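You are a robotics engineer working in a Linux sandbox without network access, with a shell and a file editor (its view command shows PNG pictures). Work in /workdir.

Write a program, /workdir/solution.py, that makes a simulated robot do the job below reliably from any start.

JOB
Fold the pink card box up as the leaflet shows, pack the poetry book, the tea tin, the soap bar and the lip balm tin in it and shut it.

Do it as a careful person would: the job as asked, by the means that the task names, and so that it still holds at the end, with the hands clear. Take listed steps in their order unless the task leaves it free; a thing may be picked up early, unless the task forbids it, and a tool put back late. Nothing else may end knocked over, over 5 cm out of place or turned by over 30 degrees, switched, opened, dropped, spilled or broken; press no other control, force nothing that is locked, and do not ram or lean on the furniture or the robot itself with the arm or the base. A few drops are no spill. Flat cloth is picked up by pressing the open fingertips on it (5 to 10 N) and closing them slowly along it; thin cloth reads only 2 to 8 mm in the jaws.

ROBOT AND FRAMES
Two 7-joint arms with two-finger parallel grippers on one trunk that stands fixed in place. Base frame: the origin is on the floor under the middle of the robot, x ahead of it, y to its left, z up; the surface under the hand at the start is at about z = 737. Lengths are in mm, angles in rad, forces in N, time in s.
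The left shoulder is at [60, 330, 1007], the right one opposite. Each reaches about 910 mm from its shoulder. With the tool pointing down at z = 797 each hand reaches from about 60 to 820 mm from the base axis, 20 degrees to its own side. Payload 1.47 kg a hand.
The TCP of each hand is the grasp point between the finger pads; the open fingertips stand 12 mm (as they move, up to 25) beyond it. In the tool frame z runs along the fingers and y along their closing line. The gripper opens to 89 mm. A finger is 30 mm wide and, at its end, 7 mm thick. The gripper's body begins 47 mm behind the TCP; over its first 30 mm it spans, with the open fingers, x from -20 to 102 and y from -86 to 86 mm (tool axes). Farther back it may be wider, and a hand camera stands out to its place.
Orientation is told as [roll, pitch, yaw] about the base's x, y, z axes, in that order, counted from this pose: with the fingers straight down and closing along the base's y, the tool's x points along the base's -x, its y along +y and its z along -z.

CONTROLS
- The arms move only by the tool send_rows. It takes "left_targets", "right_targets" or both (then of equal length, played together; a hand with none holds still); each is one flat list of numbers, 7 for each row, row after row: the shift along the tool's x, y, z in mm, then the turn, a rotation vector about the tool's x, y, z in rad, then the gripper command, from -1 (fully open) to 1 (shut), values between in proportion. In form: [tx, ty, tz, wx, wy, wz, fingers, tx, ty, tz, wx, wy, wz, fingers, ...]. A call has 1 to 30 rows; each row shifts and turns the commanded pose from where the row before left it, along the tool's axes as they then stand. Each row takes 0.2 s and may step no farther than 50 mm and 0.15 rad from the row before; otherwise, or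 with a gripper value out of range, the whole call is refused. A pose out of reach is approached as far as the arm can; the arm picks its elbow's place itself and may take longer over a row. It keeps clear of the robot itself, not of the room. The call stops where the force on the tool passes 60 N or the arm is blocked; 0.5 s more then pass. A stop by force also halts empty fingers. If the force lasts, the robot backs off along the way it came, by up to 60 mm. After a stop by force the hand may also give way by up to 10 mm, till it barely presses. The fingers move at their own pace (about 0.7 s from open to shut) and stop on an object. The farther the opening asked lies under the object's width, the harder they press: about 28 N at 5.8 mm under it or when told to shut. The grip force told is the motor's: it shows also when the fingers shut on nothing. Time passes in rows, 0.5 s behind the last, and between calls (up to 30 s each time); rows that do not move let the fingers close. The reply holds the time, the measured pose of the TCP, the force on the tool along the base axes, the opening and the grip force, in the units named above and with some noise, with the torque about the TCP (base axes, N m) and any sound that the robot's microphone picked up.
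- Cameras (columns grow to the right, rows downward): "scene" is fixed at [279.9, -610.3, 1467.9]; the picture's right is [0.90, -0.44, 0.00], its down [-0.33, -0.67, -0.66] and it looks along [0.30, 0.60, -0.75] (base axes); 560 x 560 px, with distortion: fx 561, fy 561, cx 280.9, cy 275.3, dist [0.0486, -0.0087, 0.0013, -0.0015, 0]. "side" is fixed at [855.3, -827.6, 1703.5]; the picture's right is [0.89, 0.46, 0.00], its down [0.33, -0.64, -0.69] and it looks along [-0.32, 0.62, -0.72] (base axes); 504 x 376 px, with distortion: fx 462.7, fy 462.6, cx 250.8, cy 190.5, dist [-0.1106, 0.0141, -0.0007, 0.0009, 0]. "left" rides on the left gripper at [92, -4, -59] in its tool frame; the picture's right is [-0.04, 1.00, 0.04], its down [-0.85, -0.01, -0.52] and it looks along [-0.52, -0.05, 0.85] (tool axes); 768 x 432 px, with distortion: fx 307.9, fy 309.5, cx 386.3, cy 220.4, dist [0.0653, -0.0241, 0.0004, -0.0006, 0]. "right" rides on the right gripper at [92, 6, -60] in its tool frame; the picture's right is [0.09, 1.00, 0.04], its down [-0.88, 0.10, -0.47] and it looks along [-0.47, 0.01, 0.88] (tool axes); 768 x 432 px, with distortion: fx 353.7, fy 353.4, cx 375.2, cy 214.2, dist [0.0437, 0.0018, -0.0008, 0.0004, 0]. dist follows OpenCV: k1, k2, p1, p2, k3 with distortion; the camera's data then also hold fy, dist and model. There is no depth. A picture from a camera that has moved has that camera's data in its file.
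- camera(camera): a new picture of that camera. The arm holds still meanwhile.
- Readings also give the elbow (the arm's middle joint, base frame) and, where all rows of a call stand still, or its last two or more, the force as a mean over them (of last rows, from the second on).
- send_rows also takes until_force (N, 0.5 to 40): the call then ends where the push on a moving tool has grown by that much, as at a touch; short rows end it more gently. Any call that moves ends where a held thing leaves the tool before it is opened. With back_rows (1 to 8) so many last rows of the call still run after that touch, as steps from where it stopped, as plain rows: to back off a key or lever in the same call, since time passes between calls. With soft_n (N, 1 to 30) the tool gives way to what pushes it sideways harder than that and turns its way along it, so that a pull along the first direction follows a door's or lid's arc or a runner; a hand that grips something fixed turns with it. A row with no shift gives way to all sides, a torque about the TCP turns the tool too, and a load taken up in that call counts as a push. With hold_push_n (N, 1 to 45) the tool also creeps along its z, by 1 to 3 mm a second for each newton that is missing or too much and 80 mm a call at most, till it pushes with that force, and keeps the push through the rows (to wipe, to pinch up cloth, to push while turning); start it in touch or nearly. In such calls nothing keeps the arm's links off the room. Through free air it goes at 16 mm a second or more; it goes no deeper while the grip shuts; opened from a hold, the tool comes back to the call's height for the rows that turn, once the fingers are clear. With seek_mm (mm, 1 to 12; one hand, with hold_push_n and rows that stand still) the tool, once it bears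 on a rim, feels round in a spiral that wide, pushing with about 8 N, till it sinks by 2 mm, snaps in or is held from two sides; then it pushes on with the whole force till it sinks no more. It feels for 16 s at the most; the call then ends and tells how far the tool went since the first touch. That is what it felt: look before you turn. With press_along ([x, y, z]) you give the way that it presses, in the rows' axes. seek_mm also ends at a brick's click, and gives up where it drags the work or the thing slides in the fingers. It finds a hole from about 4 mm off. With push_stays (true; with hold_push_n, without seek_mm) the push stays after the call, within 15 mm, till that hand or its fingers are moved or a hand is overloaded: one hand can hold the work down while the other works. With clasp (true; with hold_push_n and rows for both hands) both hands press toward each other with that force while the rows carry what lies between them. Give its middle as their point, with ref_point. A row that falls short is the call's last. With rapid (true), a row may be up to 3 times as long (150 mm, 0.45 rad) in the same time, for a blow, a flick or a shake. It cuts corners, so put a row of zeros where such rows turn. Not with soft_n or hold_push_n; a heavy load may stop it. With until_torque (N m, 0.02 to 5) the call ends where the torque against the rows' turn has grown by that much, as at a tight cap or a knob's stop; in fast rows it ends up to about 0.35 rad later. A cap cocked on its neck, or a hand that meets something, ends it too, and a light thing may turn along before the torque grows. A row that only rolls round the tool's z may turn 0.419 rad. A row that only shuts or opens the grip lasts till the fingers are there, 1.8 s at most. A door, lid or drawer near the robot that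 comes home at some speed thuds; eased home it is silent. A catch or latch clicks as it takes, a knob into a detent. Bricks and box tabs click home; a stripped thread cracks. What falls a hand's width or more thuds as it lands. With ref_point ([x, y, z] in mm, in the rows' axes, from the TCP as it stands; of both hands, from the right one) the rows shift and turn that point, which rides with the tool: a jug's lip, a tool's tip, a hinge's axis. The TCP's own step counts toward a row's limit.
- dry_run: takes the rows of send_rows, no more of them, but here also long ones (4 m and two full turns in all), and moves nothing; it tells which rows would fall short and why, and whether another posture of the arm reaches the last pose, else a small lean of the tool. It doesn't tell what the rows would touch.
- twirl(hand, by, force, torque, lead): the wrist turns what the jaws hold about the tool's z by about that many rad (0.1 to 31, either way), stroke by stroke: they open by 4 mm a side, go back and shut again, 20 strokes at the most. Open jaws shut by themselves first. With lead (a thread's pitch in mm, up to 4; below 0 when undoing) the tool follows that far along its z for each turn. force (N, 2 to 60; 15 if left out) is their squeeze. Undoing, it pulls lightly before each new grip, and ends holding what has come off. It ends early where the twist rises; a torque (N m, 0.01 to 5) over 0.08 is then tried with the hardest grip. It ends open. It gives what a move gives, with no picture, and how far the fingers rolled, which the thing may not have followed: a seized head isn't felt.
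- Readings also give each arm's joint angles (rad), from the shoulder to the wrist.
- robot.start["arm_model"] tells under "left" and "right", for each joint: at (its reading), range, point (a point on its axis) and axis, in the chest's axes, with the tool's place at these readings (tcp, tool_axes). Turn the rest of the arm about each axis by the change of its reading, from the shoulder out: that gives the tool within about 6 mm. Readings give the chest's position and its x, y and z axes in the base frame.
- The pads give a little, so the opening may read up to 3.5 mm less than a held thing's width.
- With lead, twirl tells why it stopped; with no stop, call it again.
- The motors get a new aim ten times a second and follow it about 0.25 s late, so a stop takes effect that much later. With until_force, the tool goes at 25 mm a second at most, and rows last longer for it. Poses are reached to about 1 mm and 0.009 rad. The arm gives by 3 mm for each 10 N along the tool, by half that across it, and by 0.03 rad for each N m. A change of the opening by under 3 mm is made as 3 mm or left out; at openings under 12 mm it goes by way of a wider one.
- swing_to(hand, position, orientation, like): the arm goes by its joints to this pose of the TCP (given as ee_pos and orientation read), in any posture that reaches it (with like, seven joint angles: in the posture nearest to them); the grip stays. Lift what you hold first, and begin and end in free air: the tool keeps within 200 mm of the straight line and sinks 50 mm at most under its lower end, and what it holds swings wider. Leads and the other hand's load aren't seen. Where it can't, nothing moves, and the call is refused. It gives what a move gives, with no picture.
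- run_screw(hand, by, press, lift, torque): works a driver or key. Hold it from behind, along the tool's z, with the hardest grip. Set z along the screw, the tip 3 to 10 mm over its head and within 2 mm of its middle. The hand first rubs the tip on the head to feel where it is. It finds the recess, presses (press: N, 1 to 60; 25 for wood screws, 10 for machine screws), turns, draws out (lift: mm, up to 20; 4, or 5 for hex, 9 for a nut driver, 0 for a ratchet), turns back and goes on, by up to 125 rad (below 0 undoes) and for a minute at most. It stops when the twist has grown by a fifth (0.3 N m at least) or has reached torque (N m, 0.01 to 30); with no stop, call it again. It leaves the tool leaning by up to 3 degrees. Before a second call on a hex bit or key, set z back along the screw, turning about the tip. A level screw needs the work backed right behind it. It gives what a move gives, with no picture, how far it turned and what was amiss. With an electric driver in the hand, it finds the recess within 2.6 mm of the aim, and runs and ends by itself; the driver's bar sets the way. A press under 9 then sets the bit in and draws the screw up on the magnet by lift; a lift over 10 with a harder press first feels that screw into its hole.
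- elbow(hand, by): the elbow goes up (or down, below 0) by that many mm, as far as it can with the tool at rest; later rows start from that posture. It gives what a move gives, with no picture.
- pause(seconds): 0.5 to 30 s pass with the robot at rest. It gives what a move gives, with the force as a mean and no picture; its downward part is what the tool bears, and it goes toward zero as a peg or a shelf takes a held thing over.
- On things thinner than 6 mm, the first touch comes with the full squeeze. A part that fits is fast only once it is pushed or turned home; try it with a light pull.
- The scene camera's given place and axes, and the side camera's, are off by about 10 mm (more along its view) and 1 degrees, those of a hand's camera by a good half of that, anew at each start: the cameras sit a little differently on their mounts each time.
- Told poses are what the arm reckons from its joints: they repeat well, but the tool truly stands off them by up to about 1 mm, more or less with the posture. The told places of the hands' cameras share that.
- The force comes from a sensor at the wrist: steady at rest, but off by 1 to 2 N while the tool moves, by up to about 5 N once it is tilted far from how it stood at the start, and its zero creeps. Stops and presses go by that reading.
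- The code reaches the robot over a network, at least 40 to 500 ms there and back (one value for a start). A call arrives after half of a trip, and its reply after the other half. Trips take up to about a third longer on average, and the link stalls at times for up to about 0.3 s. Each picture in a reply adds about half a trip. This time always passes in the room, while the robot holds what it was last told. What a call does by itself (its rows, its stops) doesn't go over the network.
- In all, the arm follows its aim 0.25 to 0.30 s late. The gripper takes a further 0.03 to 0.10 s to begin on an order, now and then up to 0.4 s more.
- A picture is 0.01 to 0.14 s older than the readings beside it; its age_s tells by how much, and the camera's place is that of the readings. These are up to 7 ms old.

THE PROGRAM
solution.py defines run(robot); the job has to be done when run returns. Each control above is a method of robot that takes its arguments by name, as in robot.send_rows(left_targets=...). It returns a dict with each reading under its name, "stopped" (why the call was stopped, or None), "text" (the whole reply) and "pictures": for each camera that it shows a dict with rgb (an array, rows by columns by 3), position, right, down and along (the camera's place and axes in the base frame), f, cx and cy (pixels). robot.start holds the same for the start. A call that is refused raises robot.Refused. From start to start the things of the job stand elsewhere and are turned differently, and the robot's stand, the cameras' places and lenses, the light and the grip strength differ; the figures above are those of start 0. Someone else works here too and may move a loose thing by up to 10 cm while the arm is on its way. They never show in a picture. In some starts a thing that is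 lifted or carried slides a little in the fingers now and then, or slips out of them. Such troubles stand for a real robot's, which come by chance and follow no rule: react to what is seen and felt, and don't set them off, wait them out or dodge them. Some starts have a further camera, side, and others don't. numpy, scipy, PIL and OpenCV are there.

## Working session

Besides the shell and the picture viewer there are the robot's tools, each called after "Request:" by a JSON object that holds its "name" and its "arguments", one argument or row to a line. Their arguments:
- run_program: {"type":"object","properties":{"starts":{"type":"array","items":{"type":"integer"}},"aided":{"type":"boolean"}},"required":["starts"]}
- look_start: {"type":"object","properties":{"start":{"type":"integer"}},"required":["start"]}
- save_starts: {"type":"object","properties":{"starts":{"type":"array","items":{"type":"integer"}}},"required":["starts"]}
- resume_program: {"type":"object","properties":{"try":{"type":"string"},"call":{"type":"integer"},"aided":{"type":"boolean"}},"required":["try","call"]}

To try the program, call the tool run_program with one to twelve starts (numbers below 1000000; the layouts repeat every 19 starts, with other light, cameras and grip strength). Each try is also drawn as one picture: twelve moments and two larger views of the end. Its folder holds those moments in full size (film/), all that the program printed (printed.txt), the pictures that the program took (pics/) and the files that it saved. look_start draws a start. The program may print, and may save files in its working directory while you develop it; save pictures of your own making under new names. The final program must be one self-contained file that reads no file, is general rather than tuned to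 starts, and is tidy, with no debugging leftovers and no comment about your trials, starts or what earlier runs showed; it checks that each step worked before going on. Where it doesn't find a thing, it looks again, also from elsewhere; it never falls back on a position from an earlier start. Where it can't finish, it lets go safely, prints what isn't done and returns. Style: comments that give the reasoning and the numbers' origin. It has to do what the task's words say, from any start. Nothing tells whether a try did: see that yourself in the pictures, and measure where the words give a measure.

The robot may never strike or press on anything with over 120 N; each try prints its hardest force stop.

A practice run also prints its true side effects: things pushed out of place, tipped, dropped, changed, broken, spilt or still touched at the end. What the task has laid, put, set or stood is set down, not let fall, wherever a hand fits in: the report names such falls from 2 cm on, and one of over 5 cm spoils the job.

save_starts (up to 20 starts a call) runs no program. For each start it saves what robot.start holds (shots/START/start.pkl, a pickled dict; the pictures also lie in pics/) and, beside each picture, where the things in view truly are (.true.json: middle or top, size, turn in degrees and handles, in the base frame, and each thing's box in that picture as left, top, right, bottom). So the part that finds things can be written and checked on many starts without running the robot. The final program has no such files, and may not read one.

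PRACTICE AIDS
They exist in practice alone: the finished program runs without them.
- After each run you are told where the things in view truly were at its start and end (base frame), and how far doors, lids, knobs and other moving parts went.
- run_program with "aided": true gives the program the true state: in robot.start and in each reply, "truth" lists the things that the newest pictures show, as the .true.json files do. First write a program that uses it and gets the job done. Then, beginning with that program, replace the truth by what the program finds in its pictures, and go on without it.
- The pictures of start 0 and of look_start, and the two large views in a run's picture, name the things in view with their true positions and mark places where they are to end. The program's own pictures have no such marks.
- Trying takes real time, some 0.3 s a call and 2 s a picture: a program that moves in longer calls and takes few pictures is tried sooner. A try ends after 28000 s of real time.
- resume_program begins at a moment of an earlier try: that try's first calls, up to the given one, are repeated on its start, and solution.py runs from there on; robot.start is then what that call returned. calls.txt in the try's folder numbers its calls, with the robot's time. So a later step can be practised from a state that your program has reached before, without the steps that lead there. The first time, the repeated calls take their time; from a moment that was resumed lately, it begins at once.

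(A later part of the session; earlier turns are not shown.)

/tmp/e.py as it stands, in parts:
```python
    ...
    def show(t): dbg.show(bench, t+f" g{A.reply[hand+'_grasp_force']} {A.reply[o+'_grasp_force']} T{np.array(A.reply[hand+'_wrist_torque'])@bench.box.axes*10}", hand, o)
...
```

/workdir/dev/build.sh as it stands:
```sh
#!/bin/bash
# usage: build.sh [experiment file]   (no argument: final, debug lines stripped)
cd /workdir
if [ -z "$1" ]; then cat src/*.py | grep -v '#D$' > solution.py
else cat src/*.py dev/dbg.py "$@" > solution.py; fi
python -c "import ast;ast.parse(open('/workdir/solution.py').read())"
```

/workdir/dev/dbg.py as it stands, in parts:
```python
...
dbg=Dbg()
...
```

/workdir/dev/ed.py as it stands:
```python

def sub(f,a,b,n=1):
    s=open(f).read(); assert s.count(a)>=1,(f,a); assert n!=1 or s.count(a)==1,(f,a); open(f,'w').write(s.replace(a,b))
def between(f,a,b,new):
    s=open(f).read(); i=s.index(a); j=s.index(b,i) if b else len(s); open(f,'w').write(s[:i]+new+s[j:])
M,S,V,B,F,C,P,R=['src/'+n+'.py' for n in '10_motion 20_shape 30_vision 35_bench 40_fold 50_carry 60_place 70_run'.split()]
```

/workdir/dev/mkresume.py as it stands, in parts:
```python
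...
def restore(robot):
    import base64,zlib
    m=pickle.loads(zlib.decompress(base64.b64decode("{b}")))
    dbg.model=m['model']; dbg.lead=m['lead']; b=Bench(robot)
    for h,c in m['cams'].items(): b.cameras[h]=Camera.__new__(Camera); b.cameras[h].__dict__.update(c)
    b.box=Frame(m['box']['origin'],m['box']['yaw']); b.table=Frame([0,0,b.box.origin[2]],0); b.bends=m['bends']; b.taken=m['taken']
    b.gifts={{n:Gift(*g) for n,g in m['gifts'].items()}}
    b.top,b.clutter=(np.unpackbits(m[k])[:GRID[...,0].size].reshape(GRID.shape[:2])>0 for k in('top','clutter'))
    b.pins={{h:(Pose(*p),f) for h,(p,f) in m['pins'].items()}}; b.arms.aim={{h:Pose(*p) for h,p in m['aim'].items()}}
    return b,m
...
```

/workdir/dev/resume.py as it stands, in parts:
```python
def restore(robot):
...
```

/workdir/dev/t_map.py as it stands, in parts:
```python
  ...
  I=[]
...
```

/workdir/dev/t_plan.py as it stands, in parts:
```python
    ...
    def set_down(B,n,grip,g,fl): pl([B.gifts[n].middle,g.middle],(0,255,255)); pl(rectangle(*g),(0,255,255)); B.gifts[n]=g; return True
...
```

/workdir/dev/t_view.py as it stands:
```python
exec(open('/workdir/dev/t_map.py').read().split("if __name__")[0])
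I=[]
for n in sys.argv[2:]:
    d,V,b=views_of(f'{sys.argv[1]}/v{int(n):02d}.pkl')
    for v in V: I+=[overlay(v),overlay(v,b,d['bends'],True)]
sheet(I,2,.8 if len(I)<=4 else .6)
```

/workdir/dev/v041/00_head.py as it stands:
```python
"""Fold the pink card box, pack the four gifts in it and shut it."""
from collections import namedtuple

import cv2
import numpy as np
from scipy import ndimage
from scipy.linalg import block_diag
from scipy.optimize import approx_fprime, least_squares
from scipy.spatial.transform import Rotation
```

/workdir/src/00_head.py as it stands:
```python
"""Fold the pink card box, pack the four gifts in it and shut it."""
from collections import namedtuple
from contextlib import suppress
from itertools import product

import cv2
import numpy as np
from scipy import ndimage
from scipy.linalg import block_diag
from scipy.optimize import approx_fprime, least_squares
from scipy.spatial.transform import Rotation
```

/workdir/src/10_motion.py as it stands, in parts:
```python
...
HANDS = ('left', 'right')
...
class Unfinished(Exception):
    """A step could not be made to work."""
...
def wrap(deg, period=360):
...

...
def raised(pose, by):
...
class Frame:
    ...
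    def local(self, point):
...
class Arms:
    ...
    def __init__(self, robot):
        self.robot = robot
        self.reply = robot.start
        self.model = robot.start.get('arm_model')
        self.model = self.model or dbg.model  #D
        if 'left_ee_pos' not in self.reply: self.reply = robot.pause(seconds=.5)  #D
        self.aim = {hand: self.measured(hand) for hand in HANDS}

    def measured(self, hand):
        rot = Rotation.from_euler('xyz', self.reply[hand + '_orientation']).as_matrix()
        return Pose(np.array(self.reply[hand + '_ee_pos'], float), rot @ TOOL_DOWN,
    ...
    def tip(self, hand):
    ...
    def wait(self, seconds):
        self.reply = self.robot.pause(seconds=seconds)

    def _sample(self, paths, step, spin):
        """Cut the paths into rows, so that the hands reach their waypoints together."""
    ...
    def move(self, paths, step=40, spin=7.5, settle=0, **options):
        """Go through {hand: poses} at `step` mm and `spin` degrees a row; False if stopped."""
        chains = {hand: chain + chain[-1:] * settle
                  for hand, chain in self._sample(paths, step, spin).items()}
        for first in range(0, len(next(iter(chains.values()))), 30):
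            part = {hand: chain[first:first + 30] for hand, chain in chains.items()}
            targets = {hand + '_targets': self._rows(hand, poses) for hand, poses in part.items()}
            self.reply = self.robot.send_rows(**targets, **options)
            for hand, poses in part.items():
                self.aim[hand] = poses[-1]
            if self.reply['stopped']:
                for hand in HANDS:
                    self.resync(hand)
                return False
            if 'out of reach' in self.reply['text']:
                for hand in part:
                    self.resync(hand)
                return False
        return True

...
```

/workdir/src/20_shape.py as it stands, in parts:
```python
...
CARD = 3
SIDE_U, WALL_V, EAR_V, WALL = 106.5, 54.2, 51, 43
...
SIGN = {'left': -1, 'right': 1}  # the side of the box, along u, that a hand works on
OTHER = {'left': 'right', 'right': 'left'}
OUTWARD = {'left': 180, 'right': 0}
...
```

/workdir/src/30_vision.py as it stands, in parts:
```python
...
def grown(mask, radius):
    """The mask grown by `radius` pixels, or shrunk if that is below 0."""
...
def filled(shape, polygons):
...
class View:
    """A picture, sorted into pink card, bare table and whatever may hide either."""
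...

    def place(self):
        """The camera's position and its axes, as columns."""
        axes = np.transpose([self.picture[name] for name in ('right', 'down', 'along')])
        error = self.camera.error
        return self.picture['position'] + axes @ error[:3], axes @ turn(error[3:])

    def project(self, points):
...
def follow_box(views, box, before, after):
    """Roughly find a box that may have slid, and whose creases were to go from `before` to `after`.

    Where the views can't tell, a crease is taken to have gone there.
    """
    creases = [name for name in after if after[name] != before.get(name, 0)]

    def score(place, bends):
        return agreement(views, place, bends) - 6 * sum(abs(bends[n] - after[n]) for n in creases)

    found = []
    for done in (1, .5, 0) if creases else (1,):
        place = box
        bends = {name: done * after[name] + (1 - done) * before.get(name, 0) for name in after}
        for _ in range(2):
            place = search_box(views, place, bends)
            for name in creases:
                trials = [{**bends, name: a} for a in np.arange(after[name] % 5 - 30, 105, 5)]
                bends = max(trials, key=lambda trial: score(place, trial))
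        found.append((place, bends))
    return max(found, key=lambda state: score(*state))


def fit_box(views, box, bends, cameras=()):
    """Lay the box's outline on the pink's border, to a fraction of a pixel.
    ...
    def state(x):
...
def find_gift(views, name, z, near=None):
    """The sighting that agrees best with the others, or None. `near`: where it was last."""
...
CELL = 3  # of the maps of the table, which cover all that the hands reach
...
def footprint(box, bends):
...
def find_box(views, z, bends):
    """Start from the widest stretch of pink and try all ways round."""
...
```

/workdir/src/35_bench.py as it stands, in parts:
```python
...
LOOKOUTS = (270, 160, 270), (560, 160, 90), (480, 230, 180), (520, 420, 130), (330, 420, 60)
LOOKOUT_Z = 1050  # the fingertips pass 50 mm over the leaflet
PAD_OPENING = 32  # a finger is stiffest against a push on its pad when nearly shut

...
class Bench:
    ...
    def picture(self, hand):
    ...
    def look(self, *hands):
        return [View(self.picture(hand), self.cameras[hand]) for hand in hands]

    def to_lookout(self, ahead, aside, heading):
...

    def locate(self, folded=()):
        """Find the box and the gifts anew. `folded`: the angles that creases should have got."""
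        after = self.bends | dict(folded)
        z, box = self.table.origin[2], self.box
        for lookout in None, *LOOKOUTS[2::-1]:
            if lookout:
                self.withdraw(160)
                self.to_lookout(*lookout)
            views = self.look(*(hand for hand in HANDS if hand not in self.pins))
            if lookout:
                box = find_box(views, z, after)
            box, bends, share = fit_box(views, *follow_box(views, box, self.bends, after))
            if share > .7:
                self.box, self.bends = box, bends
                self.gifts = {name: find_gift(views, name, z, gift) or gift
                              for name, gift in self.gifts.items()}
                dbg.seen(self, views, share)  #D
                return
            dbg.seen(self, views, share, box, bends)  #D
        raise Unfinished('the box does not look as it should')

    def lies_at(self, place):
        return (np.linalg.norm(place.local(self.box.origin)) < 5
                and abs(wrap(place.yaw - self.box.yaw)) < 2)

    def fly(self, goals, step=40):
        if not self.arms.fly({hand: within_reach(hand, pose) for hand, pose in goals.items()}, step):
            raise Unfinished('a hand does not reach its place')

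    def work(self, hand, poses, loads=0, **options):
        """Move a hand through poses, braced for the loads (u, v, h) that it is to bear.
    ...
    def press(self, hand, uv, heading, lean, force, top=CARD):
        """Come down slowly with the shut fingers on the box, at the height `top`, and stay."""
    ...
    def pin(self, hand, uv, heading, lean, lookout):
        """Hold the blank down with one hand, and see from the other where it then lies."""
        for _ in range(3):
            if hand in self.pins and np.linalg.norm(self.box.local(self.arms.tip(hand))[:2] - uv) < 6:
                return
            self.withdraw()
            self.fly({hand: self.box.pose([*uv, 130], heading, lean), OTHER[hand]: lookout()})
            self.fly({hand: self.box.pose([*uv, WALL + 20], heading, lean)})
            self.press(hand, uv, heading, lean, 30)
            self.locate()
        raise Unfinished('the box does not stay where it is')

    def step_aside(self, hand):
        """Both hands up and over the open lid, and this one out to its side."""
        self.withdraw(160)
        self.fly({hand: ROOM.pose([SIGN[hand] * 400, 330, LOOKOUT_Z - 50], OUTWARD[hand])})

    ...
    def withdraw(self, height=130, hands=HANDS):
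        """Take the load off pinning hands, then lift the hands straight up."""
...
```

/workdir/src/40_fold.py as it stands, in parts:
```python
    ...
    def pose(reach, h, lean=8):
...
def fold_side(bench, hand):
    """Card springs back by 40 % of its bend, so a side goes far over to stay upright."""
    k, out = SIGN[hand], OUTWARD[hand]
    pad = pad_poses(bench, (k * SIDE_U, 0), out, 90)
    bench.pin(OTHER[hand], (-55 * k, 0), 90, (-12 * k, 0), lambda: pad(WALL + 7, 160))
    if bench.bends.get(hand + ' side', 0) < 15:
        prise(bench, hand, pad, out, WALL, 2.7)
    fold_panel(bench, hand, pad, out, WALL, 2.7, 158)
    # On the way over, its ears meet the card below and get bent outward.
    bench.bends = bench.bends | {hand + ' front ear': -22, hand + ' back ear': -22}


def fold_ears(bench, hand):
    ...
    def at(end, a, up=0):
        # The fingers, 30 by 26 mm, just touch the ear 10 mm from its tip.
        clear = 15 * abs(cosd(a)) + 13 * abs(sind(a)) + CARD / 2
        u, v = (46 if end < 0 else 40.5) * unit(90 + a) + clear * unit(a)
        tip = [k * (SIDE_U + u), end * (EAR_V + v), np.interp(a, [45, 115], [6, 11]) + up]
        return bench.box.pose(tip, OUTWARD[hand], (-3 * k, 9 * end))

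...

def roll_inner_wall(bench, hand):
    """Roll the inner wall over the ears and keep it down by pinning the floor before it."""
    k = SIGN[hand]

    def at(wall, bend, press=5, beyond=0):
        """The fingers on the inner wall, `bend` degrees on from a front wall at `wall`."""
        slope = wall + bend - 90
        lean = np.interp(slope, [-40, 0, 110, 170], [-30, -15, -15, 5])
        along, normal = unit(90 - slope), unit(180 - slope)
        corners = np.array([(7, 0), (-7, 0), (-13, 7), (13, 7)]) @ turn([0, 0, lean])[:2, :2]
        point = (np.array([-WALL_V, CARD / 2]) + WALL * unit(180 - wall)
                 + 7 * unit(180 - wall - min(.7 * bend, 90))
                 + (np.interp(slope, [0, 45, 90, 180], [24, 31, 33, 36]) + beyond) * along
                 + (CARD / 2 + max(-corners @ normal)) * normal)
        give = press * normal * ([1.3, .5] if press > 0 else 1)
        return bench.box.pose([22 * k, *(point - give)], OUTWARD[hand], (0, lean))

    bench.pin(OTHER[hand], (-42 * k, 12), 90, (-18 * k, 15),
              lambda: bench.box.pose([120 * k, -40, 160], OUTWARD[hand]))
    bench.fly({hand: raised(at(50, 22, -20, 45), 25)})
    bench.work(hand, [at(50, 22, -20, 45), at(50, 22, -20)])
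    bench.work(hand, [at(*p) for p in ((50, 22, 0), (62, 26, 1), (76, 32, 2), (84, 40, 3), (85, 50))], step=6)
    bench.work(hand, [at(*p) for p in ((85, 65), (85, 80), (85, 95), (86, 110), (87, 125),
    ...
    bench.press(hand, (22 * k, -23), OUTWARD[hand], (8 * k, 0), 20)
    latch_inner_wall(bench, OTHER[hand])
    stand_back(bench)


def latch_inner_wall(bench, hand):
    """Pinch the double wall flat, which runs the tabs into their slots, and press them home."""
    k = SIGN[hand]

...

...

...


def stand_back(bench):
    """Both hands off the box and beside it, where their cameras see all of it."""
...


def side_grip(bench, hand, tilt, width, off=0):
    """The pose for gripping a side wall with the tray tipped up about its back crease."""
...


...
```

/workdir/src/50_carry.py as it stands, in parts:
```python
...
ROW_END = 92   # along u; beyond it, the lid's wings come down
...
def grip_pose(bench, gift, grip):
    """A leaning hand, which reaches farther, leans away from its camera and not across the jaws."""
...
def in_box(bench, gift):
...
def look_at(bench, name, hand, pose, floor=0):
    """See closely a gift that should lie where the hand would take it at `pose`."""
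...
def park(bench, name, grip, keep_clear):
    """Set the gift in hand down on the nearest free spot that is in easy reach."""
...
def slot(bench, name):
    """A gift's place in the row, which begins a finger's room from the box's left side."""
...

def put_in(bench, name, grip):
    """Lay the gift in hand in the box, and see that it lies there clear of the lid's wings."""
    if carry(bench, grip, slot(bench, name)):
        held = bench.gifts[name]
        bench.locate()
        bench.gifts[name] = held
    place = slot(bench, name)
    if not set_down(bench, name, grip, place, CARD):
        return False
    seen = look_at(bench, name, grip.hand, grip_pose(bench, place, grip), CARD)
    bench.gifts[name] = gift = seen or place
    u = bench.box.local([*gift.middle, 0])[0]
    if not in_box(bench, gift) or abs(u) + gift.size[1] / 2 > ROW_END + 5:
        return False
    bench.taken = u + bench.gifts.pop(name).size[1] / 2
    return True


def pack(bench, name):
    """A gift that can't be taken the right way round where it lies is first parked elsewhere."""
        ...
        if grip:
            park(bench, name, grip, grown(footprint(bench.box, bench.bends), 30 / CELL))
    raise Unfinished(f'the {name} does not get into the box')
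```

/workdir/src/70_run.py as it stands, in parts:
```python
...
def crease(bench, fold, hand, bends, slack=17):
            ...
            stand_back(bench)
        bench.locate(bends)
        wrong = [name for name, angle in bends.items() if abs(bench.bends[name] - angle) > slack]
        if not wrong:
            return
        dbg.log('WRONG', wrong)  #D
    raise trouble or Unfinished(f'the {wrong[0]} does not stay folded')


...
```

View /tmp/v.png

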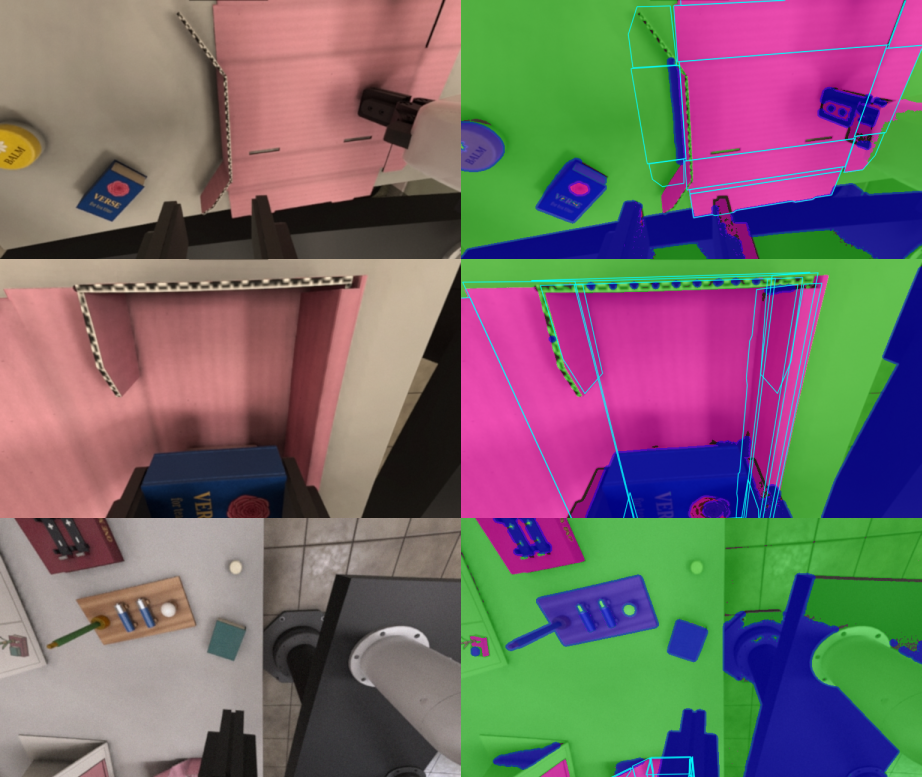

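```bash
cd /workdir && grep -v elbow runs/051_start1063/log.txt | awk '/^==.*side up/{f=1} f{print}' | cut -c1-170 | sed -n 8,26p; cat > /tmp/p.py <<'E'
exec(open('/workdir/dev/ed.py').read())
sub(M,"""        self.aim = {hand: self.measured(hand) for hand in HANDS}

    def measured""","""        self.aim = {hand: self.measured(hand) for hand in HANDS}
        self.clicked = False  # whether the box's tabs have been heard to go home

    def measured""")
sub(M,"""            self.reply = self.robot.send_rows(**targets, **options)
""","""            self.reply = self.robot.send_rows(**targets, **options)
            self.clicked |= 'click' in self.reply['text']
""")
sub(M,"""        self.reply = self.robot.pause(seconds=seconds)
""","""        self.reply = self.robot.pause(seconds=seconds)
        self.clicked |= 'click' in self.reply['text']
""")
between(F,"def latch_inner_wall","def stand_back",'''def on_front_wall(bench, hand, width, h, outside):
    """The pose for jaws astride the front wall, with the front finger's pad at v = `outside`."""
    k = SIGN[hand]
    return bench.box.pose([60 * k, outside + max(width, 10) / 2, h], OUTWARD[hand], (14 * k, 0), width)


def latch_inner_wall(bench, hands):
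    """Pinch the double wall flat, which runs the tabs over their slots, and press them home.

    The tabs scrape over the floor, too hard for one gripper alone. The hands take
    turns, so that one of them always keeps the wall from springing open.
    """
    arms = bench.arms
    for hand in hands:
        at = partial(on_front_wall, bench, hand)
        bench.withdraw(70, [hand])
        bench.fly({hand: at(50, 75, -68)})
        bench.work(hand, at(50, 15, -68), step=12)
        bench.work(hand, [at(50, 9, -68)] + [at(width, 9, -58) for width in (36, 28, 22, 16, 10, 0)],
                   step=3, settle=3)
        dbg.show(bench, f"pinch g{arms.reply[hand + '_grasp_force']}", hand)  #D
    for _ in range(6):
        if arms.measured(hands[0]).width > 3.5 * CARD:  # wall, ear and inner wall
            arms.wait(3)
            dbg.show(bench, 'CREEP', *hands)  #D
    for hand in hands:
        at = partial(on_front_wall, bench, hand)
        v = bench.box.local(arms.tip(hand))[1]  # the jaws have centred on the double wall
        bench.work(hand, at(28, 9, v - 14), settle=3)
        bench.work(hand, at(28, 62, v - 14), step=14)
        bench.work(hand, at(0, 62, v - 3), settle=3)
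        bench.press(hand, (60 * SIGN[hand], v + 3), OUTWARD[hand], (14 * SIGN[hand], 0), 35, WALL + CARD)


''')
sub(F,"""    latch_inner_wall(bench, OTHER[hand])
    stand_back(bench)
""","""    for _ in range(2):
        if not bench.arms.clicked:
            latch_inner_wall(bench, (OTHER[hand], hand))
    bench.stand_back()
    if not bench.arms.clicked:
        raise Unfinished("the inner wall's tabs do not click into their slots")
""")
between(F,"def stand_back","def side_grip","")
sub(F,"stand_back(bench)","bench.stand_back()",2)
sub(R,"stand_back(bench)","bench.stand_back()")
sub('src/00_head.py',"from itertools","from functools import partial\nfrom itertools")
sub(F,"np.interp(a, [45, 115], [6, 11])","np.interp(a, [45, 115, 158], [6, 11, 7])")
sub(F,"{hand + ' front ear': -22, hand + ' back ear': -22}","{hand + ' front ear': -25, hand + ' back ear': -28}")
between(B,"    def locate(","    def lies_at",'''    def locate(self, folded=()):
        """Find the box and the gifts anew. `folded`: the angles that creases should have got.

        The free hands look from where they are, then from beside the box, then from afar.
        """
        after = self.bends | dict(folded)
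        z, box = self.table.origin[2], self.box
        for vantage in 'here', 'beside', *LOOKOUTS[2::-1]:
            if vantage == 'beside':
                self.stand_back(self.free_hands())
            elif vantage in LOOKOUTS:
                self.withdraw(160)
                self.to_lookout(*vantage)
            views = self.look(*self.free_hands())
            start = find_box(views, z, after) if vantage in LOOKOUTS else self.box
            box, bends, share = fit_box(views, *follow_box(views, start, self.bends, after))
            if share > .75:
                self.box, self.bends = box, bends
                self.gifts = {name: find_gift(views, name, z, gift) or gift
                              for name, gift in self.gifts.items()}
                dbg.seen(self, views, share)  #D
                return
            dbg.seen(self, views, share, box, bends)  #D
        raise Unfinished('the box does not look as it should')

    def free_hands(self):
        return [hand for hand in HANDS if hand not in self.pins]

''')
sub(B,"        z, box = self.table.origin[2], self.box\n        for vantage","        z = self.table.origin[2]\n        for vantage")
sub(B,"    def step_aside(",'''    def stand_back(self, hands=HANDS):
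        """Hands off the box and beside it, where their cameras see all of it."""
        self.withdraw(160, hands)
        self.fly({hand: self.box.pose([170 * SIGN[hand], 40, 200], OUTWARD[hand]) for hand in hands})

    def step_aside(''')
between(C,"def put_in","def pack",'''def put_in(bench, name, grip):
    """Lay the gift in hand in the box, and see that it lies there clear of the lid's wings."""
    place = slot(bench, name)
    if not set_down(bench, name, grip, place, CARD):
        return False
    seen = look_at(bench, name, grip.hand, grip_pose(bench, place, grip), CARD)
    bench.stand_back()
    bench.locate()
    bench.gifts[name] = gift = seen or place
    u = bench.box.local([*gift.middle, 0])[0]
    if not in_box(bench, gift) or abs(u) + gift.size[1] / 2 > ROW_END + 5:
        return False
    bench.taken = u + bench.gifts.pop(name).size[1] / 2
    return True


''')
sub(C,"""            park(bench, name, grip, grown(footprint(bench.box, bench.bends), 30 / CELL))
""","""            park(bench, name, grip, grown(footprint(bench.box, bench.bends), 30 / CELL))
            bench.stand_back()
            bench.locate()
""")
sub(R,"""        if not wrong:
            return
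""","""        # Unlatched, the inner wall may look right for a while.
        if not wrong and (bench.arms.clicked or fold is not roll_inner_wall):
            return
""")
E
python /tmp/p.py; sed -i "s/b.bends=m\['bends'\];/b.bends=m['bends']; b.arms.clicked=m['bends'].get('inner wall',0)>80;/" dev/mkresume.py; grep -n "sub(\|ROCKED\|WRONG" dev/sum.py
```

```text
  fly miss {'left': 1.8}
[95] POOR v11 0.65 err[0.4 1.6] -0.2 left front ear=-25/-34 left back ear=-22/-34
  fly miss {'right': 1.6}
[102] seen v12 0.94 err[ 0.4 -0.7] -0.2 left front ear=-24/-34 left back ear=-25/-34 left side=81/91
== [102] 193s fold the right side up
[106] press l tip[-55.1 0.6 2.6] F[-0.1 -1.1 31.7] w0.0 LBE=-34 LFE=-34 LS=91 box[-0.4 0.7 1.9] -83 0
[107] POOR v13 0.64 err[-0.4 0.1] 0.2 left front ear=-24/-34 left back ear=-25/-34 left side=82/91
[112] seen v14 0.96 err[ 0.6 -0.7] -0.2 left front ear=-25/-34 left back ear=-27/-34 left side=81/91
[116] press l tip[-55.1 0.7 2.7] F[-0.5 -1.5 33. ] w0.0 box[-0.6 0.7 1.9] -83 0
[117] POOR v15 0.63 err[-0.2 -0.6] 0.4 left front ear=-26/-34 left side=81/91
[122] seen v16 0.97 err[ 0.4 -0.6] -0.2 left front ear=-28/-34 left side=81/91
[126] press l tip[-54.7 1.2 2.6] F[-0.7 -1.6 33.2] w0.0 box[-0.4 0.6 1.9] -83 0
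[127] seen v17 0.88 err[-0.4 -0.5] 0.3
TROUBLE the box does not stay where it is
[132] seen v18 1.00 err[-0.1 -0.3] 0.4
WRONG ['right side']
[136] press l tip[-54.8 0.6 2.7] F[-3.6 -3. 36.7] w0.0 box[0.1 0.3 1.9] -83 0
[137] seen v19 0.87 err[-0.1 -0.4] 0.3
[139] in r tip[132.4 -0.3 3.8] F[ 8.1 -0.6 5.9] w33.2 box[0.1 0.4 1.9] -83 0
11:        odd=any(k in l for k in('TROUBLE','WRONG','POOR','STOP','LOST','STATE','TWISTED','ROCKED')) or ('TEXT' in l and 'click' not in l and 'grown by' not in l and not l.endswith('row 1')) or (m and float(m[1])<.8) or (lo and abs(float(lo[1]))>2.5) or ('fly miss' in l and max(map(float,re.findall(r'[\d.]+',l)))>4)
```

```bash
cd /workdir && python dev/t_view.py runs/051_start1063 13 17 && python - <<'E'
import cv2
i=cv2.imread('/tmp/v.png'); cv2.imwrite('/tmp/v.png',cv2.resize(i,None,fx=.8,fy=.8,interpolation=cv2.INTER_AREA))
E
```

```text
(no output)
```

View /tmp/v.png

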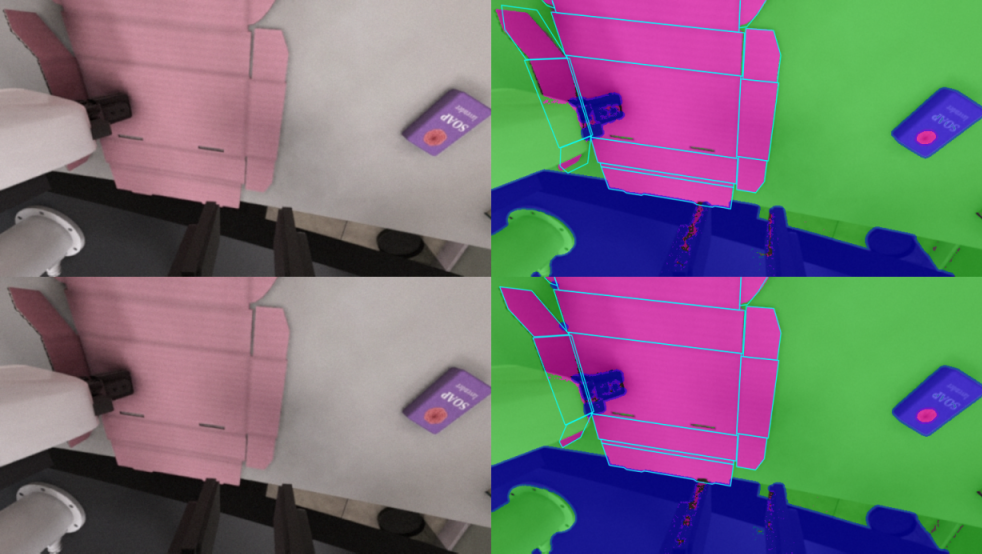

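```bash
cd /workdir && cat > /tmp/p.py <<'E'
exec(open('/workdir/dev/ed.py').read())
sub(V,'''    def place(self):
''','''    def hide(self, corners):
        """Pass over what lies behind a body, which may be as pale as the table."""
        body = filled(self.shape, [cv2.convexHull(np.float32(self.project(corners)))[:, 0]])
        self.hidden |= body
        self.bare &= ~body
        return self

    def place(self):
''')
sub(B,"""        return [View(self.picture(hand), self.cameras[hand]) for hand in hands]
""","""        others = [self.arms.measured(OTHER[hand]) for hand in hands]
        return [View(self.picture(hand), self.cameras[hand]).hide(other.pos + HAND_BODY @ other.rot.T)
                for hand, other in zip(hands, others)]
""")
sub(B,"PAD_OPENING = 32","HAND_BODY = np.array(list(product((-55, 45), (-50, 50), (-250, -50))))  # corners, in tool axes\nPAD_OPENING = 32")
between(B,"        for _ in range(3):\n            if hand in self.pins and","        raise Unfinished('the box does not stay",'''        def pinned():
            return hand in self.pins and np.linalg.norm(self.box.local(self.arms.tip(hand))[:2] - uv) < 6

        for _ in range(4):
            if pinned():
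                return
            self.withdraw()
            self.fly({hand: self.box.pose([*uv, 130], heading, lean), OTHER[hand]: lookout()})
            self.fly({hand: self.box.pose([*uv, WALL + 20], heading, lean)})
            self.press(hand, uv, heading, lean, 30)
            self.locate()
        if not pinned():
    ''')
E
python /tmp/p.py; python dev/mkresume.py runs/051_start1058/m184.pkl "inner wall"; dev/build.sh dev/resume.py; sed -i "s/'ROCKED'/'CREEP'/" dev/sum.py
```

```text
(no output)
```

Request:
{"name": "resume_program", "arguments": {
  "try": "051_start1058",
  "call": 184,
  "aided": true
}}

```text
start 1058: the program ran to its end; ended at 459 s after 36 calls; force stops 0; side effects: none; picture: runs/054_start1058/film.png
truly, at the start (base frame, mm): pink card box middle [549.0, -23.0, 748.0], turned -60.0 degrees; poetry book middle [538.0, 226.0, 755.0], turned -14.0 degrees; pink card box inside top [551.0, -22.0, 750.0], turned -60.0 degrees; tea tin middle [629.0, 256.0, 756.0], turned 122.0 degrees; soap bar middle [538.0, -250.0, 755.0], turned -36.0 degrees; lip balm tin middle [666.0, -191.0, 755.0], turned 126.0 degrees; pink card box left side middle [485.0, 88.0, 748.0], turned to 0.0 degrees (shut 90.0, open 0.0); pink card box left back ear middle [551.0, 125.0, 748.0], turned to 0.0 degrees (shut 90.0, open 0.0); pink card box left front ear middle [418.0, 49.0, 748.0], turned to -0.0 degrees (shut 90.0, open 0.0); pink card box left lid wing middle [620.0, 153.0, 748.0], turned to 0.0 degrees (shut 90.0, open 0.0); pink card box inner wall middle [441.0, -85.0, 748.0], turned to -0.0 degrees (shut 90.0, open 0.0); pink card box back wall middle [615.0, 15.0, 748.0], turned to -0.0 degrees (shut 90.0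, open 0.0); pink card box right front ear middle [546.0, -173.0, 748.0], turned to -0.0 degrees (shut 90.0, open 0.0); pink card box wall top middle [462.0, -73.0, 748.0], turned to -0.0 degrees (shut 90.0, open 0.0); pink card box front wall middle [484.0, -61.0, 748.0], turned to -0.0 degrees (shut 90.0, open 0.0); pink card box lid middle [676.0, 50.0, 748.0], turned to -0.0 degrees (shut 90.0, open 0.0)
truly, at the end (base frame, mm): pink card box middle [409.0, 38.0, 748.0], turned -86.0 degrees; poetry book middle [533.0, 277.0, 755.0], turned -14.0 degrees; pink card box inside top [411.0, 38.0, 750.0], turned -86.0 degrees; tea tin middle [629.0, 256.0, 756.0], turned 122.0 degrees; soap bar middle [538.0, -250.0, 755.0], turned -36.0 degrees; lip balm tin middle [666.0, -191.0, 755.0], turned 126.0 degrees; pink card box left side middle [401.0, 144.0, 770.0], turned to 90.0 degrees (shut 90.0, open 0.0); pink card box right side middle [416.0, -68.0, 770.0], turned to 89.9 degrees (shut 90.0, open 0.0); pink card box left back ear middle [455.0, 123.0, 770.0], turned to 86.1 degrees (shut 90.0, open 0.0); pink card box right back ear middle [467.0, -41.0, 770.0], turned to 86.4 degrees (shut 90.0, open 0.0); pink card box left front ear middle [353.0, 114.0, 770.0], turned to 89.5 degrees (shut 90.0, open 0.0); pink card box left lid wing middle [549.0, 165.0, 748.0], turned to 0.0 degrees (shut 90.0, open 0.0); pink card box right lid wing middle [565.0, -69.0, 748.0], turned to 0.1 degrees (shut 90.0, open 0.0); pink card box wall top middle [358.0, 34.0, 791.0], turned to 95.1 degrees (shut 90.0, open 0.0); pink card box inner wall middle [361.0, 35.0, 770.0], turned to 85.1 degrees (shut 90.0, open 0.0); pink card box front wall middle [355.0, 34.0, 770.0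], turned to 89.4 degrees (shut 90.0, open 0.0)
truly, parts that move: pink card box left side turns from 90 (shut) to 0 (open) degrees: 0 at the start, 0 to 90 on the way, 90 at the end; pink card box left back ear turns from 90 (shut) to 0 (open) degrees: 0 at the start, 0 to 86.3 on the way, 86.1 at the end; pink card box left front ear turns from 90 (shut) to 0 (open) degrees: -0 at the start, -0 to 91.1 on the way, 89.5 at the end; pink card box left lid wing turns from 90 (shut) to 0 (open) degrees: 0 at the start, 0 to 0 on the way, 0 at the end; pink card box inner wall turns from 90 (shut) to 0 (open) degrees: -0 at the start, -0 to 109.2 on the way, 85.1 at the end; pink card box back wall turns from 90 (shut) to 0 (open) degrees: -0 at the start, -0.1 to 0.2 on the way, -0.1 at the end; pink card box right front ear turns from 90 (shut) to 0 (open) degrees: -0 at the start, -0 to 92.7 on the way, 89.5 at the end; pink card box wall top turns from 90 (shut) to 0 (open) degrees: -0 at the start, -0 to 97.5 on the way, 95.1 at the end
```

```bash
cd /workdir && cat $(ls -d runs/* | tail -1)/log.txt | cut -c1-220;  python dev/mkresume.py runs/051_start1062/m152.pkl "inner wall"; dev/build.sh dev/resume.py
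```

```text
== [0] 393s roll the inner wall in
[4] rolled l tip[-20.3 -24.8 18.9] F[0.2 5.3 8.3] w0.0 FW=88 IW=58 LBE=86 LFE=90 LS=90 RBE=86 RFE=90 RS=90 WT=97 box[-1.1 0.3 1.8] -86 0
[6] press l tip[-21.7 -18.1 5.8] F[ 2.1 3.9 16.6] w0.0 box[-1.1 0.3 1.8] -86 0
[11] pinch g23.0 r tip[ 58.9 -46.6 9.7] F[-1.2 8. 0.3] w24.0 IW=65 WT=94 box[-0.3 -2.7 1.8] -87 0
  fly miss {'left': 2.0}
[18] pinch g19.5 l tip[-59.2 -54. 8.5] F[ 3.2 -0.6 -0.4] w9.2 IW=109 WT=71 box[-1.4 -3.7 1.8] -86 0
[23] press r tip[ 59. -49.6 49.8] F[-2.6 -0.1 37.3] w0.0 IW=104 WT=77 box[-2.3 -2.6 1.8] -86 0
  [24] TEXT heard: click, click
[28] press l tip[-59.8 -51.4 49.1] F[ 0.1 0.9 30.7] w0.0 IW=85 WT=95 box[-2.3 -2.6 1.8] -86 0
  fly miss {'left': 1.8}
[36] seen v01 0.99 err[ 0.2 -1.1] -0.2 wall top=85/95
STATE BW=-0 FW=89 IW=85 LBE=86 LFE=90 LLW=0 LS=90 L=-0 RBE=86 RFE=90 RLW=0 RS=90 WT=95
```

Request:
{"name": "resume_program", "arguments": {
  "try": "051_start1062",
  "call": 152,
  "aided": true
}}

```text
start 1062: the program ran to its end; ended at 494 s after 82 calls; force stops 1, the hardest at 60 N; side effects: none; picture: runs/055_start1062/film.png
truly, at the start (base frame, mm): pink card box middle [496.0, 6.0, 735.0], turned -76.0 degrees; poetry book middle [474.0, 285.0, 742.0], turned 43.0 degrees; pink card box inside top [497.0, 6.0, 737.0], turned -76.0 degrees; tea tin middle [437.0, -294.0, 743.0], turned -135.0 degrees; soap bar middle [406.0, 245.0, 743.0], turned -167.0 degrees; lip balm tin middle [561.0, -242.0, 742.0], turned -43.0 degrees; pink card box right front ear middle [452.0, -137.0, 735.0], turned to -0.0 degrees (shut 90.0, open 0.0); pink card box right side middle [527.0, -119.0, 735.0], turned to 0.0 degrees (shut 90.0, open 0.0); pink card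 box left side middle [464.0, 130.0, 735.0], turned to 0.0 degrees (shut 90.0, open 0.0); pink card box left front ear middle [389.0, 111.0, 735.0], turned to -0.0 degrees (shut 90.0, open 0.0); pink card box wall top middle [398.0, -19.0, 735.0], turned to -0.0 degrees (shut 90.0, open 0.0); pink card box front wall middle [422.0, -13.0, 735.0], turned to -0.0 degrees (shut 90.0, open 0.0); pink card box inner wall middle [375.0, -25.0, 735.0], turned to -0.0 degrees (shut 90.0, open 0.0); pink card box left back ear middle [537.0, 148.0, 735.0], turned to 0.0 degrees (shut 90.0, open 0.0); pink card box right back ear middle [600.0, -100.0, 735.0], turned to 0.0 degrees (shut 90.0, open 0.0); pink card box back wall middle [569.0, 24.0, 735.0], turned to -0.0 degrees (shut 90.0, open 0.0)
truly, at the end (base frame, mm): pink card box middle [394.0, 15.0, 735.0], turned -88.0 degrees; poetry book middle [474.0, 285.0, 742.0], turned 43.0 degrees; pink card box inside top [396.0, 15.0, 737.0], turned -88.0 degrees; tea tin middle [437.0, -294.0, 743.0], turned -135.0 degrees; soap bar middle [406.0, 245.0, 743.0], turned -167.0 degrees; lip balm tin middle [561.0, -242.0, 742.0], turned -43.0 degrees; pink card box right side middle [397.0, -92.0, 757.0], turned to 89.8 degrees (shut 90.0, open 0.0); pink card box left side middle [391.0, 122.0, 757.0], turned to 89.8 degrees (shut 90.0, open 0.0); pink card box right back ear middle [449.0, -66.0, 757.0], turned to 85.1 degrees (shut 90.0, open 0.0); pink card box left back ear middle [444.0, 99.0, 757.0], turned to 85.9 degrees (shut 90.0, open 0.0); pink card box right front ear middle [346.0, -66.0, 757.0], turned to 89.5 degrees (shut 90.0, open 0.0); pink card box left front ear middle [341.0, 93.0, 757.0], turned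 to 89.5 degrees (shut 90.0, open 0.0); pink card box left lid wing middle [539.0, 137.0, 735.0], turned to 0.0 degrees (shut 90.0, open 0.0); pink card box right lid wing middle [546.0, -98.0, 735.0], turned to 0.0 degrees (shut 90.0, open 0.0); pink card box wall top middle [343.0, 13.0, 778.0], turned to 93.0 degrees (shut 90.0, open 0.0); pink card box inner wall middle [347.0, 14.0, 757.0], turned to 86.1 degrees (shut 90.0, open 0.0)
truly, parts that move: pink card box right front ear turns from 90 (shut) to 0 (open) degrees: -0 at the start, -51.2 to 150.9 on the way, 89.5 at the end; pink card box right side turns from 90 (shut) to 0 (open) degrees: 0 at the start, 0 to 152.3 on the way, 89.8 at the end; pink card box left side turns from 90 (shut) to 0 (open) degrees: 0 at the start, 0 to 151.6 on the way, 89.8 at the end; pink card box left front ear turns from 90 (shut) to 0 (open) degrees: -0 at the start, -48.4 to 154.1 on the way, 89.5 at the end; pink card box wall top turns from 90 (shut) to 0 (open) degrees: -0 at the start, -0.4 to 94.5 on the way, 93 at the end; pink card box front wall turns from 90 (shut) to 0 (open) degrees: -0 at the start, -0 to 90.8 on the way, 89.3 at the end; pink card box inner wall turns from 90 (shut) to 0 (open) degrees: -0 at the start, -0.2 to 119 on the way, 86.1 at the end; pink card box left back ear turns from 90 (shut) to 0 (open) degrees: 0 at the start, -48.3 to 151 on the way, 85.9 at the end
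```

```bash
cd /workdir && cat $(ls -d runs/* | tail -1)/log.txt | cut -c1-220
```

```text
== [0] 336s roll the inner wall in
[4] rolled l tip[-19.7 -25.4 19. ] F[1.3 6.5 9.7] w0.0 FW=88 IW=94 LBE=86 LFE=89 LS=86 RBE=85 RFE=89 RS=86 WT=60 box[-0.6 -1.5 0.3] -88 0
[6] press l tip[-21.9 -20. 4.1] F[ 2.1 3.9 16.4] w0.0 IW=100 WT=58 box[-0.6 -1.5 0.3] -88 0
  fly miss {'right': 1.7}
[13] pinch g20.0 r tip[ 59.5 -52.2 8.7] F[ 2.1 -0.2 0.2] w9.1 FW=91 IW=119 WT=60 box[-0.6 -1.5 0.3] -88 0
[18] pinch g28.0 l tip[-59.4 -53.4 9.2] F[-0.2 -1.2 5.2] w9.1 LS=88 RS=88 box[-0.7 -2.5 0.3] -87 0
[23] press r tip[ 59.6 -49.1 50. ] F[-1. 0.4 36.7] w0.0 box[-0.7 -2.5 0.3] -88 0
[28] press l tip[-59.8 -50.9 48.2] F[-4.1 -7.4 43.8] w0.0 FW=88 IW=83 WT=83 box[-0.7 -2.5 0.3] -88 0
[33] pinch g25.5 r tip[ 59.7 -49.9 9. ] F[-0.2 3.5 0.5] w21.1 IW=79 WT=84 box[ 0.3 -3.5 0.3] -88 0
[38] pinch g28.1 l tip[-59.5 -53.3 9.5] F[1. 0.8 0.2] w9.1 FW=90 IW=110 WT=70 box[-0.7 -2.5 0.3] -88 0
[43] press r tip[ 60.3 -48.4 47.9] F[-2.2 4.4 29.1] w0.0 IW=108 WT=72 box[-0.7 -3.5 0.3] -88 0
  [44] TEXT heard: click, click
  [48] TEXT stopped in row 9 (left hand): the force on the tool passed its limit at 60 N (the readings are from after the stop); the commanded pose is now the measured one
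[48] STOP l tip[-60.2 -51.5 47.3] F[ 1. -0.6 1.8] w0.0 r tip[ 60.7 -49.5 46.6] F[ 0.1 -3.1 6.2] w0.0 IW=86 LS=90 RS=90 WT=94 box[ 0.2 -5.5 0.3] -88 0
TROUBLE the left hand was stopped: stopped in row 9 (left hand): the force on the tool passed its limit at 60 N (the readings are from after the stop); the commanded pose is now the measured one
  fly miss {'right': 1.9}
[55] seen v01 1.00 err[-1.2 0.4] -0.2 wall top=66/93
WRONG ['wall top']
TWISTED left [-1.639, 0.461, 2.119, 2.286, -0.428, 1.14, 2.323]
  [57] elbow left 241 z1181 j[-1.6  1.1  2.3  2.2 -0.7  1.8  0.9] 445.3
  [58] TEXT left hand out of reach, approached as far as the arm can: row 1
  [58] elbow left 77 z1278 j[-2.5  0.6  2.8  2.2 -0.2  1.5  0.3] 447.0
  fly miss {'left': 2.5}
TWISTED now left [0.08, -0.527, 0.005, 2.222, 0.01, 1.452, 0.079]
[65] press r tip[42.8 10.9 5.5] F[-1.7 -0.2 24.2] w0.0 box[ 1.2 -0.4 0.3] -88 0
[66] seen v02 1.00 err[-0.9 0.5] -0.6 wall top=66/93
  [67] elbow left -182 z1240 j[ 0.1 -0.7  1.1  2.7  0.5  0.7  2.4] 465.8
  [68] TEXT left hand out of reach, approached as far as the arm can: row 1
  [68] elbow left -53 z1296 j[ 0.7 -0.4  0.4  2.7 -0.3  0.6  3. ] 467.4
[71] rolled l tip[-22.6 -32.9 10.4] F[ 0.4 -0.2 0.1] w0.0 box[ 0.9 -0.5 0.3] -88 0
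[73] press l tip[-23.1 -21.5 4. ] F[ 0.7 -0. 20.3] w0.0 box[ 0.9 -0.5 0.3] -88 0
  fly miss {'left': 2.0}
  [79] elbow left 146 z1266 j[-1.5  0.6  2.1  2.3 -0.5  1.2  2.4] 492.6
  [80] TEXT left hand out of reach, approached as far as the arm can: row 1
  [80] elbow left 37 z1302 j[-2.3  0.3  2.7  2.3 -0.1  1.1  2.1] 494.1
[82] seen v03 1.00 err[-1.4 0. ] -0.0 wall top=86/93
STATE BW=0 FW=89 IW=86 LBE=86 LFE=90 LLW=0 LS=90 L=0 RBE=85 RFE=90 RLW=0 RS=90 WT=93
```

```bash
cd /workdir && cat > /tmp/p.py <<'E'
exec(open('/workdir/dev/ed.py').read())
between(F,"    bench.fly({hand: raised(at(50, 22, -20, 45), 25)})","def on_front_wall",'''    # A wall that has sprung open again begins more bent than by the usual 22 degrees.
    rest = bench.bends['wall top'] + bench.bends['inner wall']
    way = [at(wall, np.interp(bend, [22, 166], [100 if rest > 60 else 22, 166]), *more)
           for wall, bend, *more in ROLL]
    bench.fly({hand: raised(way[0], 25)})
    bench.work(hand, way[:2])
    bench.work(hand, way[2:7], step=6)
    dbg.show(bench, 'upright', hand)  #D
    bench.work(hand, way[7:], step=3)
    dbg.show(bench, 'rolled', hand)  #D
    bench.press(hand, (22 * k, -23), OUTWARD[hand], (8 * k, 0), 20)
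    for _ in range(3):
        if not bench.arms.clicked:
            latch_inner_wall(bench, (OTHER[hand], hand))
    bench.stand_back()


''')
sub(F,"def roll_inner_wall(","""# The way of the fingers that roll the inner wall over: see `at` below.
ROLL = ((50, 22, -20, 45), (50, 22, -20), (50, 22, 0), (62, 26, 1), (76, 32, 2), (84, 40, 3), (85, 50),
        (85, 65), (85, 80), (85, 95), (86, 110), (87, 125), (88, 140), (89, 155), (90, 166))


def roll_inner_wall(""")
sub(F,"""        bench.work(hand, at(0, 62, v - 3), settle=3)
        bench.press(hand, (60 * SIGN[hand], v + 3), OUTWARD[hand], (14 * SIGN[hand], 0), 35, WALL + CARD)
""","""        if not arms.clicked:
            bench.work(hand, at(0, 62, v - 3), settle=3)
            bench.press(hand, (60 * k, v + 3), OUTWARD[hand], (14 * k, 0), 33, WALL + CARD)
""")
sub(F,"""        at = partial(on_front_wall, bench, hand)
        v =""","""        at, k = partial(on_front_wall, bench, hand), SIGN[hand]
        v =""")
sub(R,"""        bench.locate(bends)
        wrong = [name for name, angle in bends.items() if abs(bench.bends[name] - angle) > slack]
        # Unlatched, the inner wall may look right for a while.
        if not wrong and (bench.arms.clicked or fold is not roll_inner_wall):
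            return
""","""        # The outline hardly shows how the inner wall stands, but its tabs are heard.
        if fold is roll_inner_wall and bench.arms.clicked:
            bench.bends = bench.bends | bends
        bench.locate(bends)
        wrong = [name for name, angle in bends.items() if abs(bench.bends[name] - angle) > slack]
        if fold is roll_inner_wall and not bench.arms.clicked:
            wrong = ['inner wall']
        if not wrong:
            return
""")
E
python /tmp/p.py; python dev/mkresume.py runs/051_start1058/m184.pkl; cat > /tmp/e.py <<'E'
def run(robot):
    bench,m=restore(dbg.wrap(robot)); bench.pins={}
    for h in HANDS: bench.arms.aim[h]=bench.arms.measured(h)
    bench.locate({'front wall': 89, 'wall top': 91, 'inner wall': 88})
    try: roll_inner_wall(bench, m['lead'])
    except Unfinished as e: print(e)
    dbg.state()
E
dev/build.sh dev/resume.py /tmp/e.py
```

```text
(no output)
```

Request:
{"name": "resume_program", "arguments": {
  "try": "051_start1058",
  "call": 208,
  "aided": true
}}

```text
start 1058: the program ran to its end; ended at 471 s after 12 calls; force stops 0; side effects: reader box is still touched; reader box inner is still touched; picture: runs/056_start1058/film.png
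truly, at the start (base frame, mm): pink card box middle [549.0, -23.0, 748.0], turned -60.0 degrees; poetry book middle [538.0, 226.0, 755.0], turned -14.0 degrees; pink card box inside top [551.0, -22.0, 750.0], turned -60.0 degrees; tea tin middle [629.0, 256.0, 756.0], turned 122.0 degrees; soap bar middle [538.0, -250.0, 755.0], turned -36.0 degrees; lip balm tin middle [666.0, -191.0, 755.0], turned 126.0 degrees; pink card box left side middle [485.0, 88.0, 748.0], turned to 0.0 degrees (shut 90.0, open 0.0); pink card box left back ear middle [551.0, 125.0, 748.0], turned to 0.0 degrees (shut 90.0, open 0.0); pink card box left front ear middle [418.0, 49.0, 748.0], turned to -0.0 degrees (shut 90.0, open 0.0); pink card box left lid wing middle [620.0, 153.0, 748.0], turned to 0.0 degrees (shut 90.0, open 0.0); pink card box inner wall middle [441.0, -85.0, 748.0], turned to -0.0 degrees (shut 90.0, open 0.0); pink card box back wall middle [615.0, 15.0, 748.0], turned to -0.0 degrees (shut 90.0, open 0.0); pink card box right front ear middle [546.0, -173.0, 748.0], turned to -0.0 degrees (shut 90.0, open 0.0); pink card box wall top middle [462.0, -73.0, 748.0], turned to -0.0 degrees (shut 90.0, open 0.0); pink card box front wall middle [484.0, -61.0, 748.0], turned to -0.0 degrees (shut 90.0, open 0.0); pink card box lid middle [676.0, 50.0, 748.0], turned to -0.0 degrees (shut 90.0, open 0.0)
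truly, at the end (base frame, mm): pink card box middle [399.0, 36.0, 748.0], turned -86.0 degrees; poetry book middle [533.0, 277.0, 755.0], turned -14.0 degrees; pink card box inside top [400.0, 36.0, 750.0], turned -86.0 degrees; tea tin middle [629.0, 256.0, 756.0], turned 122.0 degrees; soap bar middle [538.0, -250.0, 755.0], turned -36.0 degrees; lip balm tin middle [666.0, -191.0, 755.0], turned 126.0 degrees; pink card box inner wall middle [357.0, 34.0, 789.0], turned to 68.3 degrees (shut 90.0, open 0.0); pink card box right back ear middle [456.0, -42.0, 769.0], turned to 86.4 degrees (shut 90.0, open 0.0); pink card box wall top middle [335.0, 32.0, 792.0], turned to 55.6 degrees (shut 90.0, open 0.0); pink card box right side middle [406.0, -69.0, 770.0], turned to 91.8 degrees (shut 90.0, open 0.0); pink card box front wall middle [338.0, 32.0, 769.0], turned to 73.0 degrees (shut 90.0, open 0.0); pink card box right front ear middle [355.0, -46.0, 769.0], turned to 93.6 degrees (shut 90.0, open 0.0); pink card box left front ear middle [343.0, 112.0, 769.0], turned to 88.9 degrees (shut 90.0, open 0.0); pink card box back wall middle [474.0, 41.0, 748.0], turned to 0.0 degrees (shut 90.0, open 0.0); pink card box left side middle [392.0, 142.0, 770.0], turned to 91.1 degrees (shut 90.0, open 0.0); pink card box left back ear middle [446.0, 121.0, 769.0], turned to 86.1 degrees (shut 90.0, open 0.0)
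truly, parts that move: pink card box left side turns from 90 (shut) to 0 (open) degrees: 0 at the start, 0 to 91.2 on the way, 91.1 at the end; pink card box left back ear turns from 90 (shut) to 0 (open) degrees: 0 at the start, 0 to 86.3 on the way, 86.1 at the end; pink card box left front ear turns from 90 (shut) to 0 (open) degrees: -0 at the start, -0 to 91.6 on the way, 88.9 at the end; pink card box left lid wing turns from 90 (shut) to 0 (open) degrees: 0 at the start, 0 to 0 on the way, 0 at the end; pink card box inner wall turns from 90 (shut) to 0 (open) degrees: -0 at the start, -0 to 88.5 on the way, 68.3 at the end; pink card box back wall turns from 90 (shut) to 0 (open) degrees: -0 at the start, -0 to -0 on the way, 0 at the end; pink card box right front ear turns from 90 (shut) to 0 (open) degrees: -0 at the start, -0 to 96.8 on the way, 93.6 at the end; pink card box wall top turns from 90 (shut) to 0 (open) degrees: -0 at the start, -0 to 97.2 on the way, 55.6 at the end
something is in the way of the hand that presses
```

```bash
cd /workdir && cat $(ls -d runs/* | tail -1)/log.txt | grep -v elbow | cut -c1-220 | head -16
```

```text
[2] seen v01 0.99 err[-0.2 -1.3] -0.3 front wall=50/999 wall top=58/999
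[6] press r tip[43. 11.7 6.7] F[-0.5 -1.3 27.9] w0.0 FW=51 IW=47 LBE=86 LFE=87 RBE=86 RFE=87 RS=90 WT=57 box[0.2 1.3 1.8] -86 0
[7] seen v02 1.00 err[ 1.3 -1.2] -0.6
[10] upright l tip[-20.9 -18.6 41.2] F[-1.4 -1.3 7.6] w0.0 FW=71 IW=60 LFE=92 LS=90 RFE=96 RS=91 WT=61 box[-1.3 1.2 1.8] -86 0
[11] rolled l tip[-20.5 -16.8 29.5] F[-6.4 17.6 33.7] w0.0 FW=78 IW=88 LFE=89 WT=39 box[-1.3 1.2 1.8] -86 0
STATE BW=0 FW=73 IW=68 LBE=86 LFE=89 LLW=0 LS=91 L=0 RBE=86 RFE=94 RLW=0 RS=92 WT=56
```

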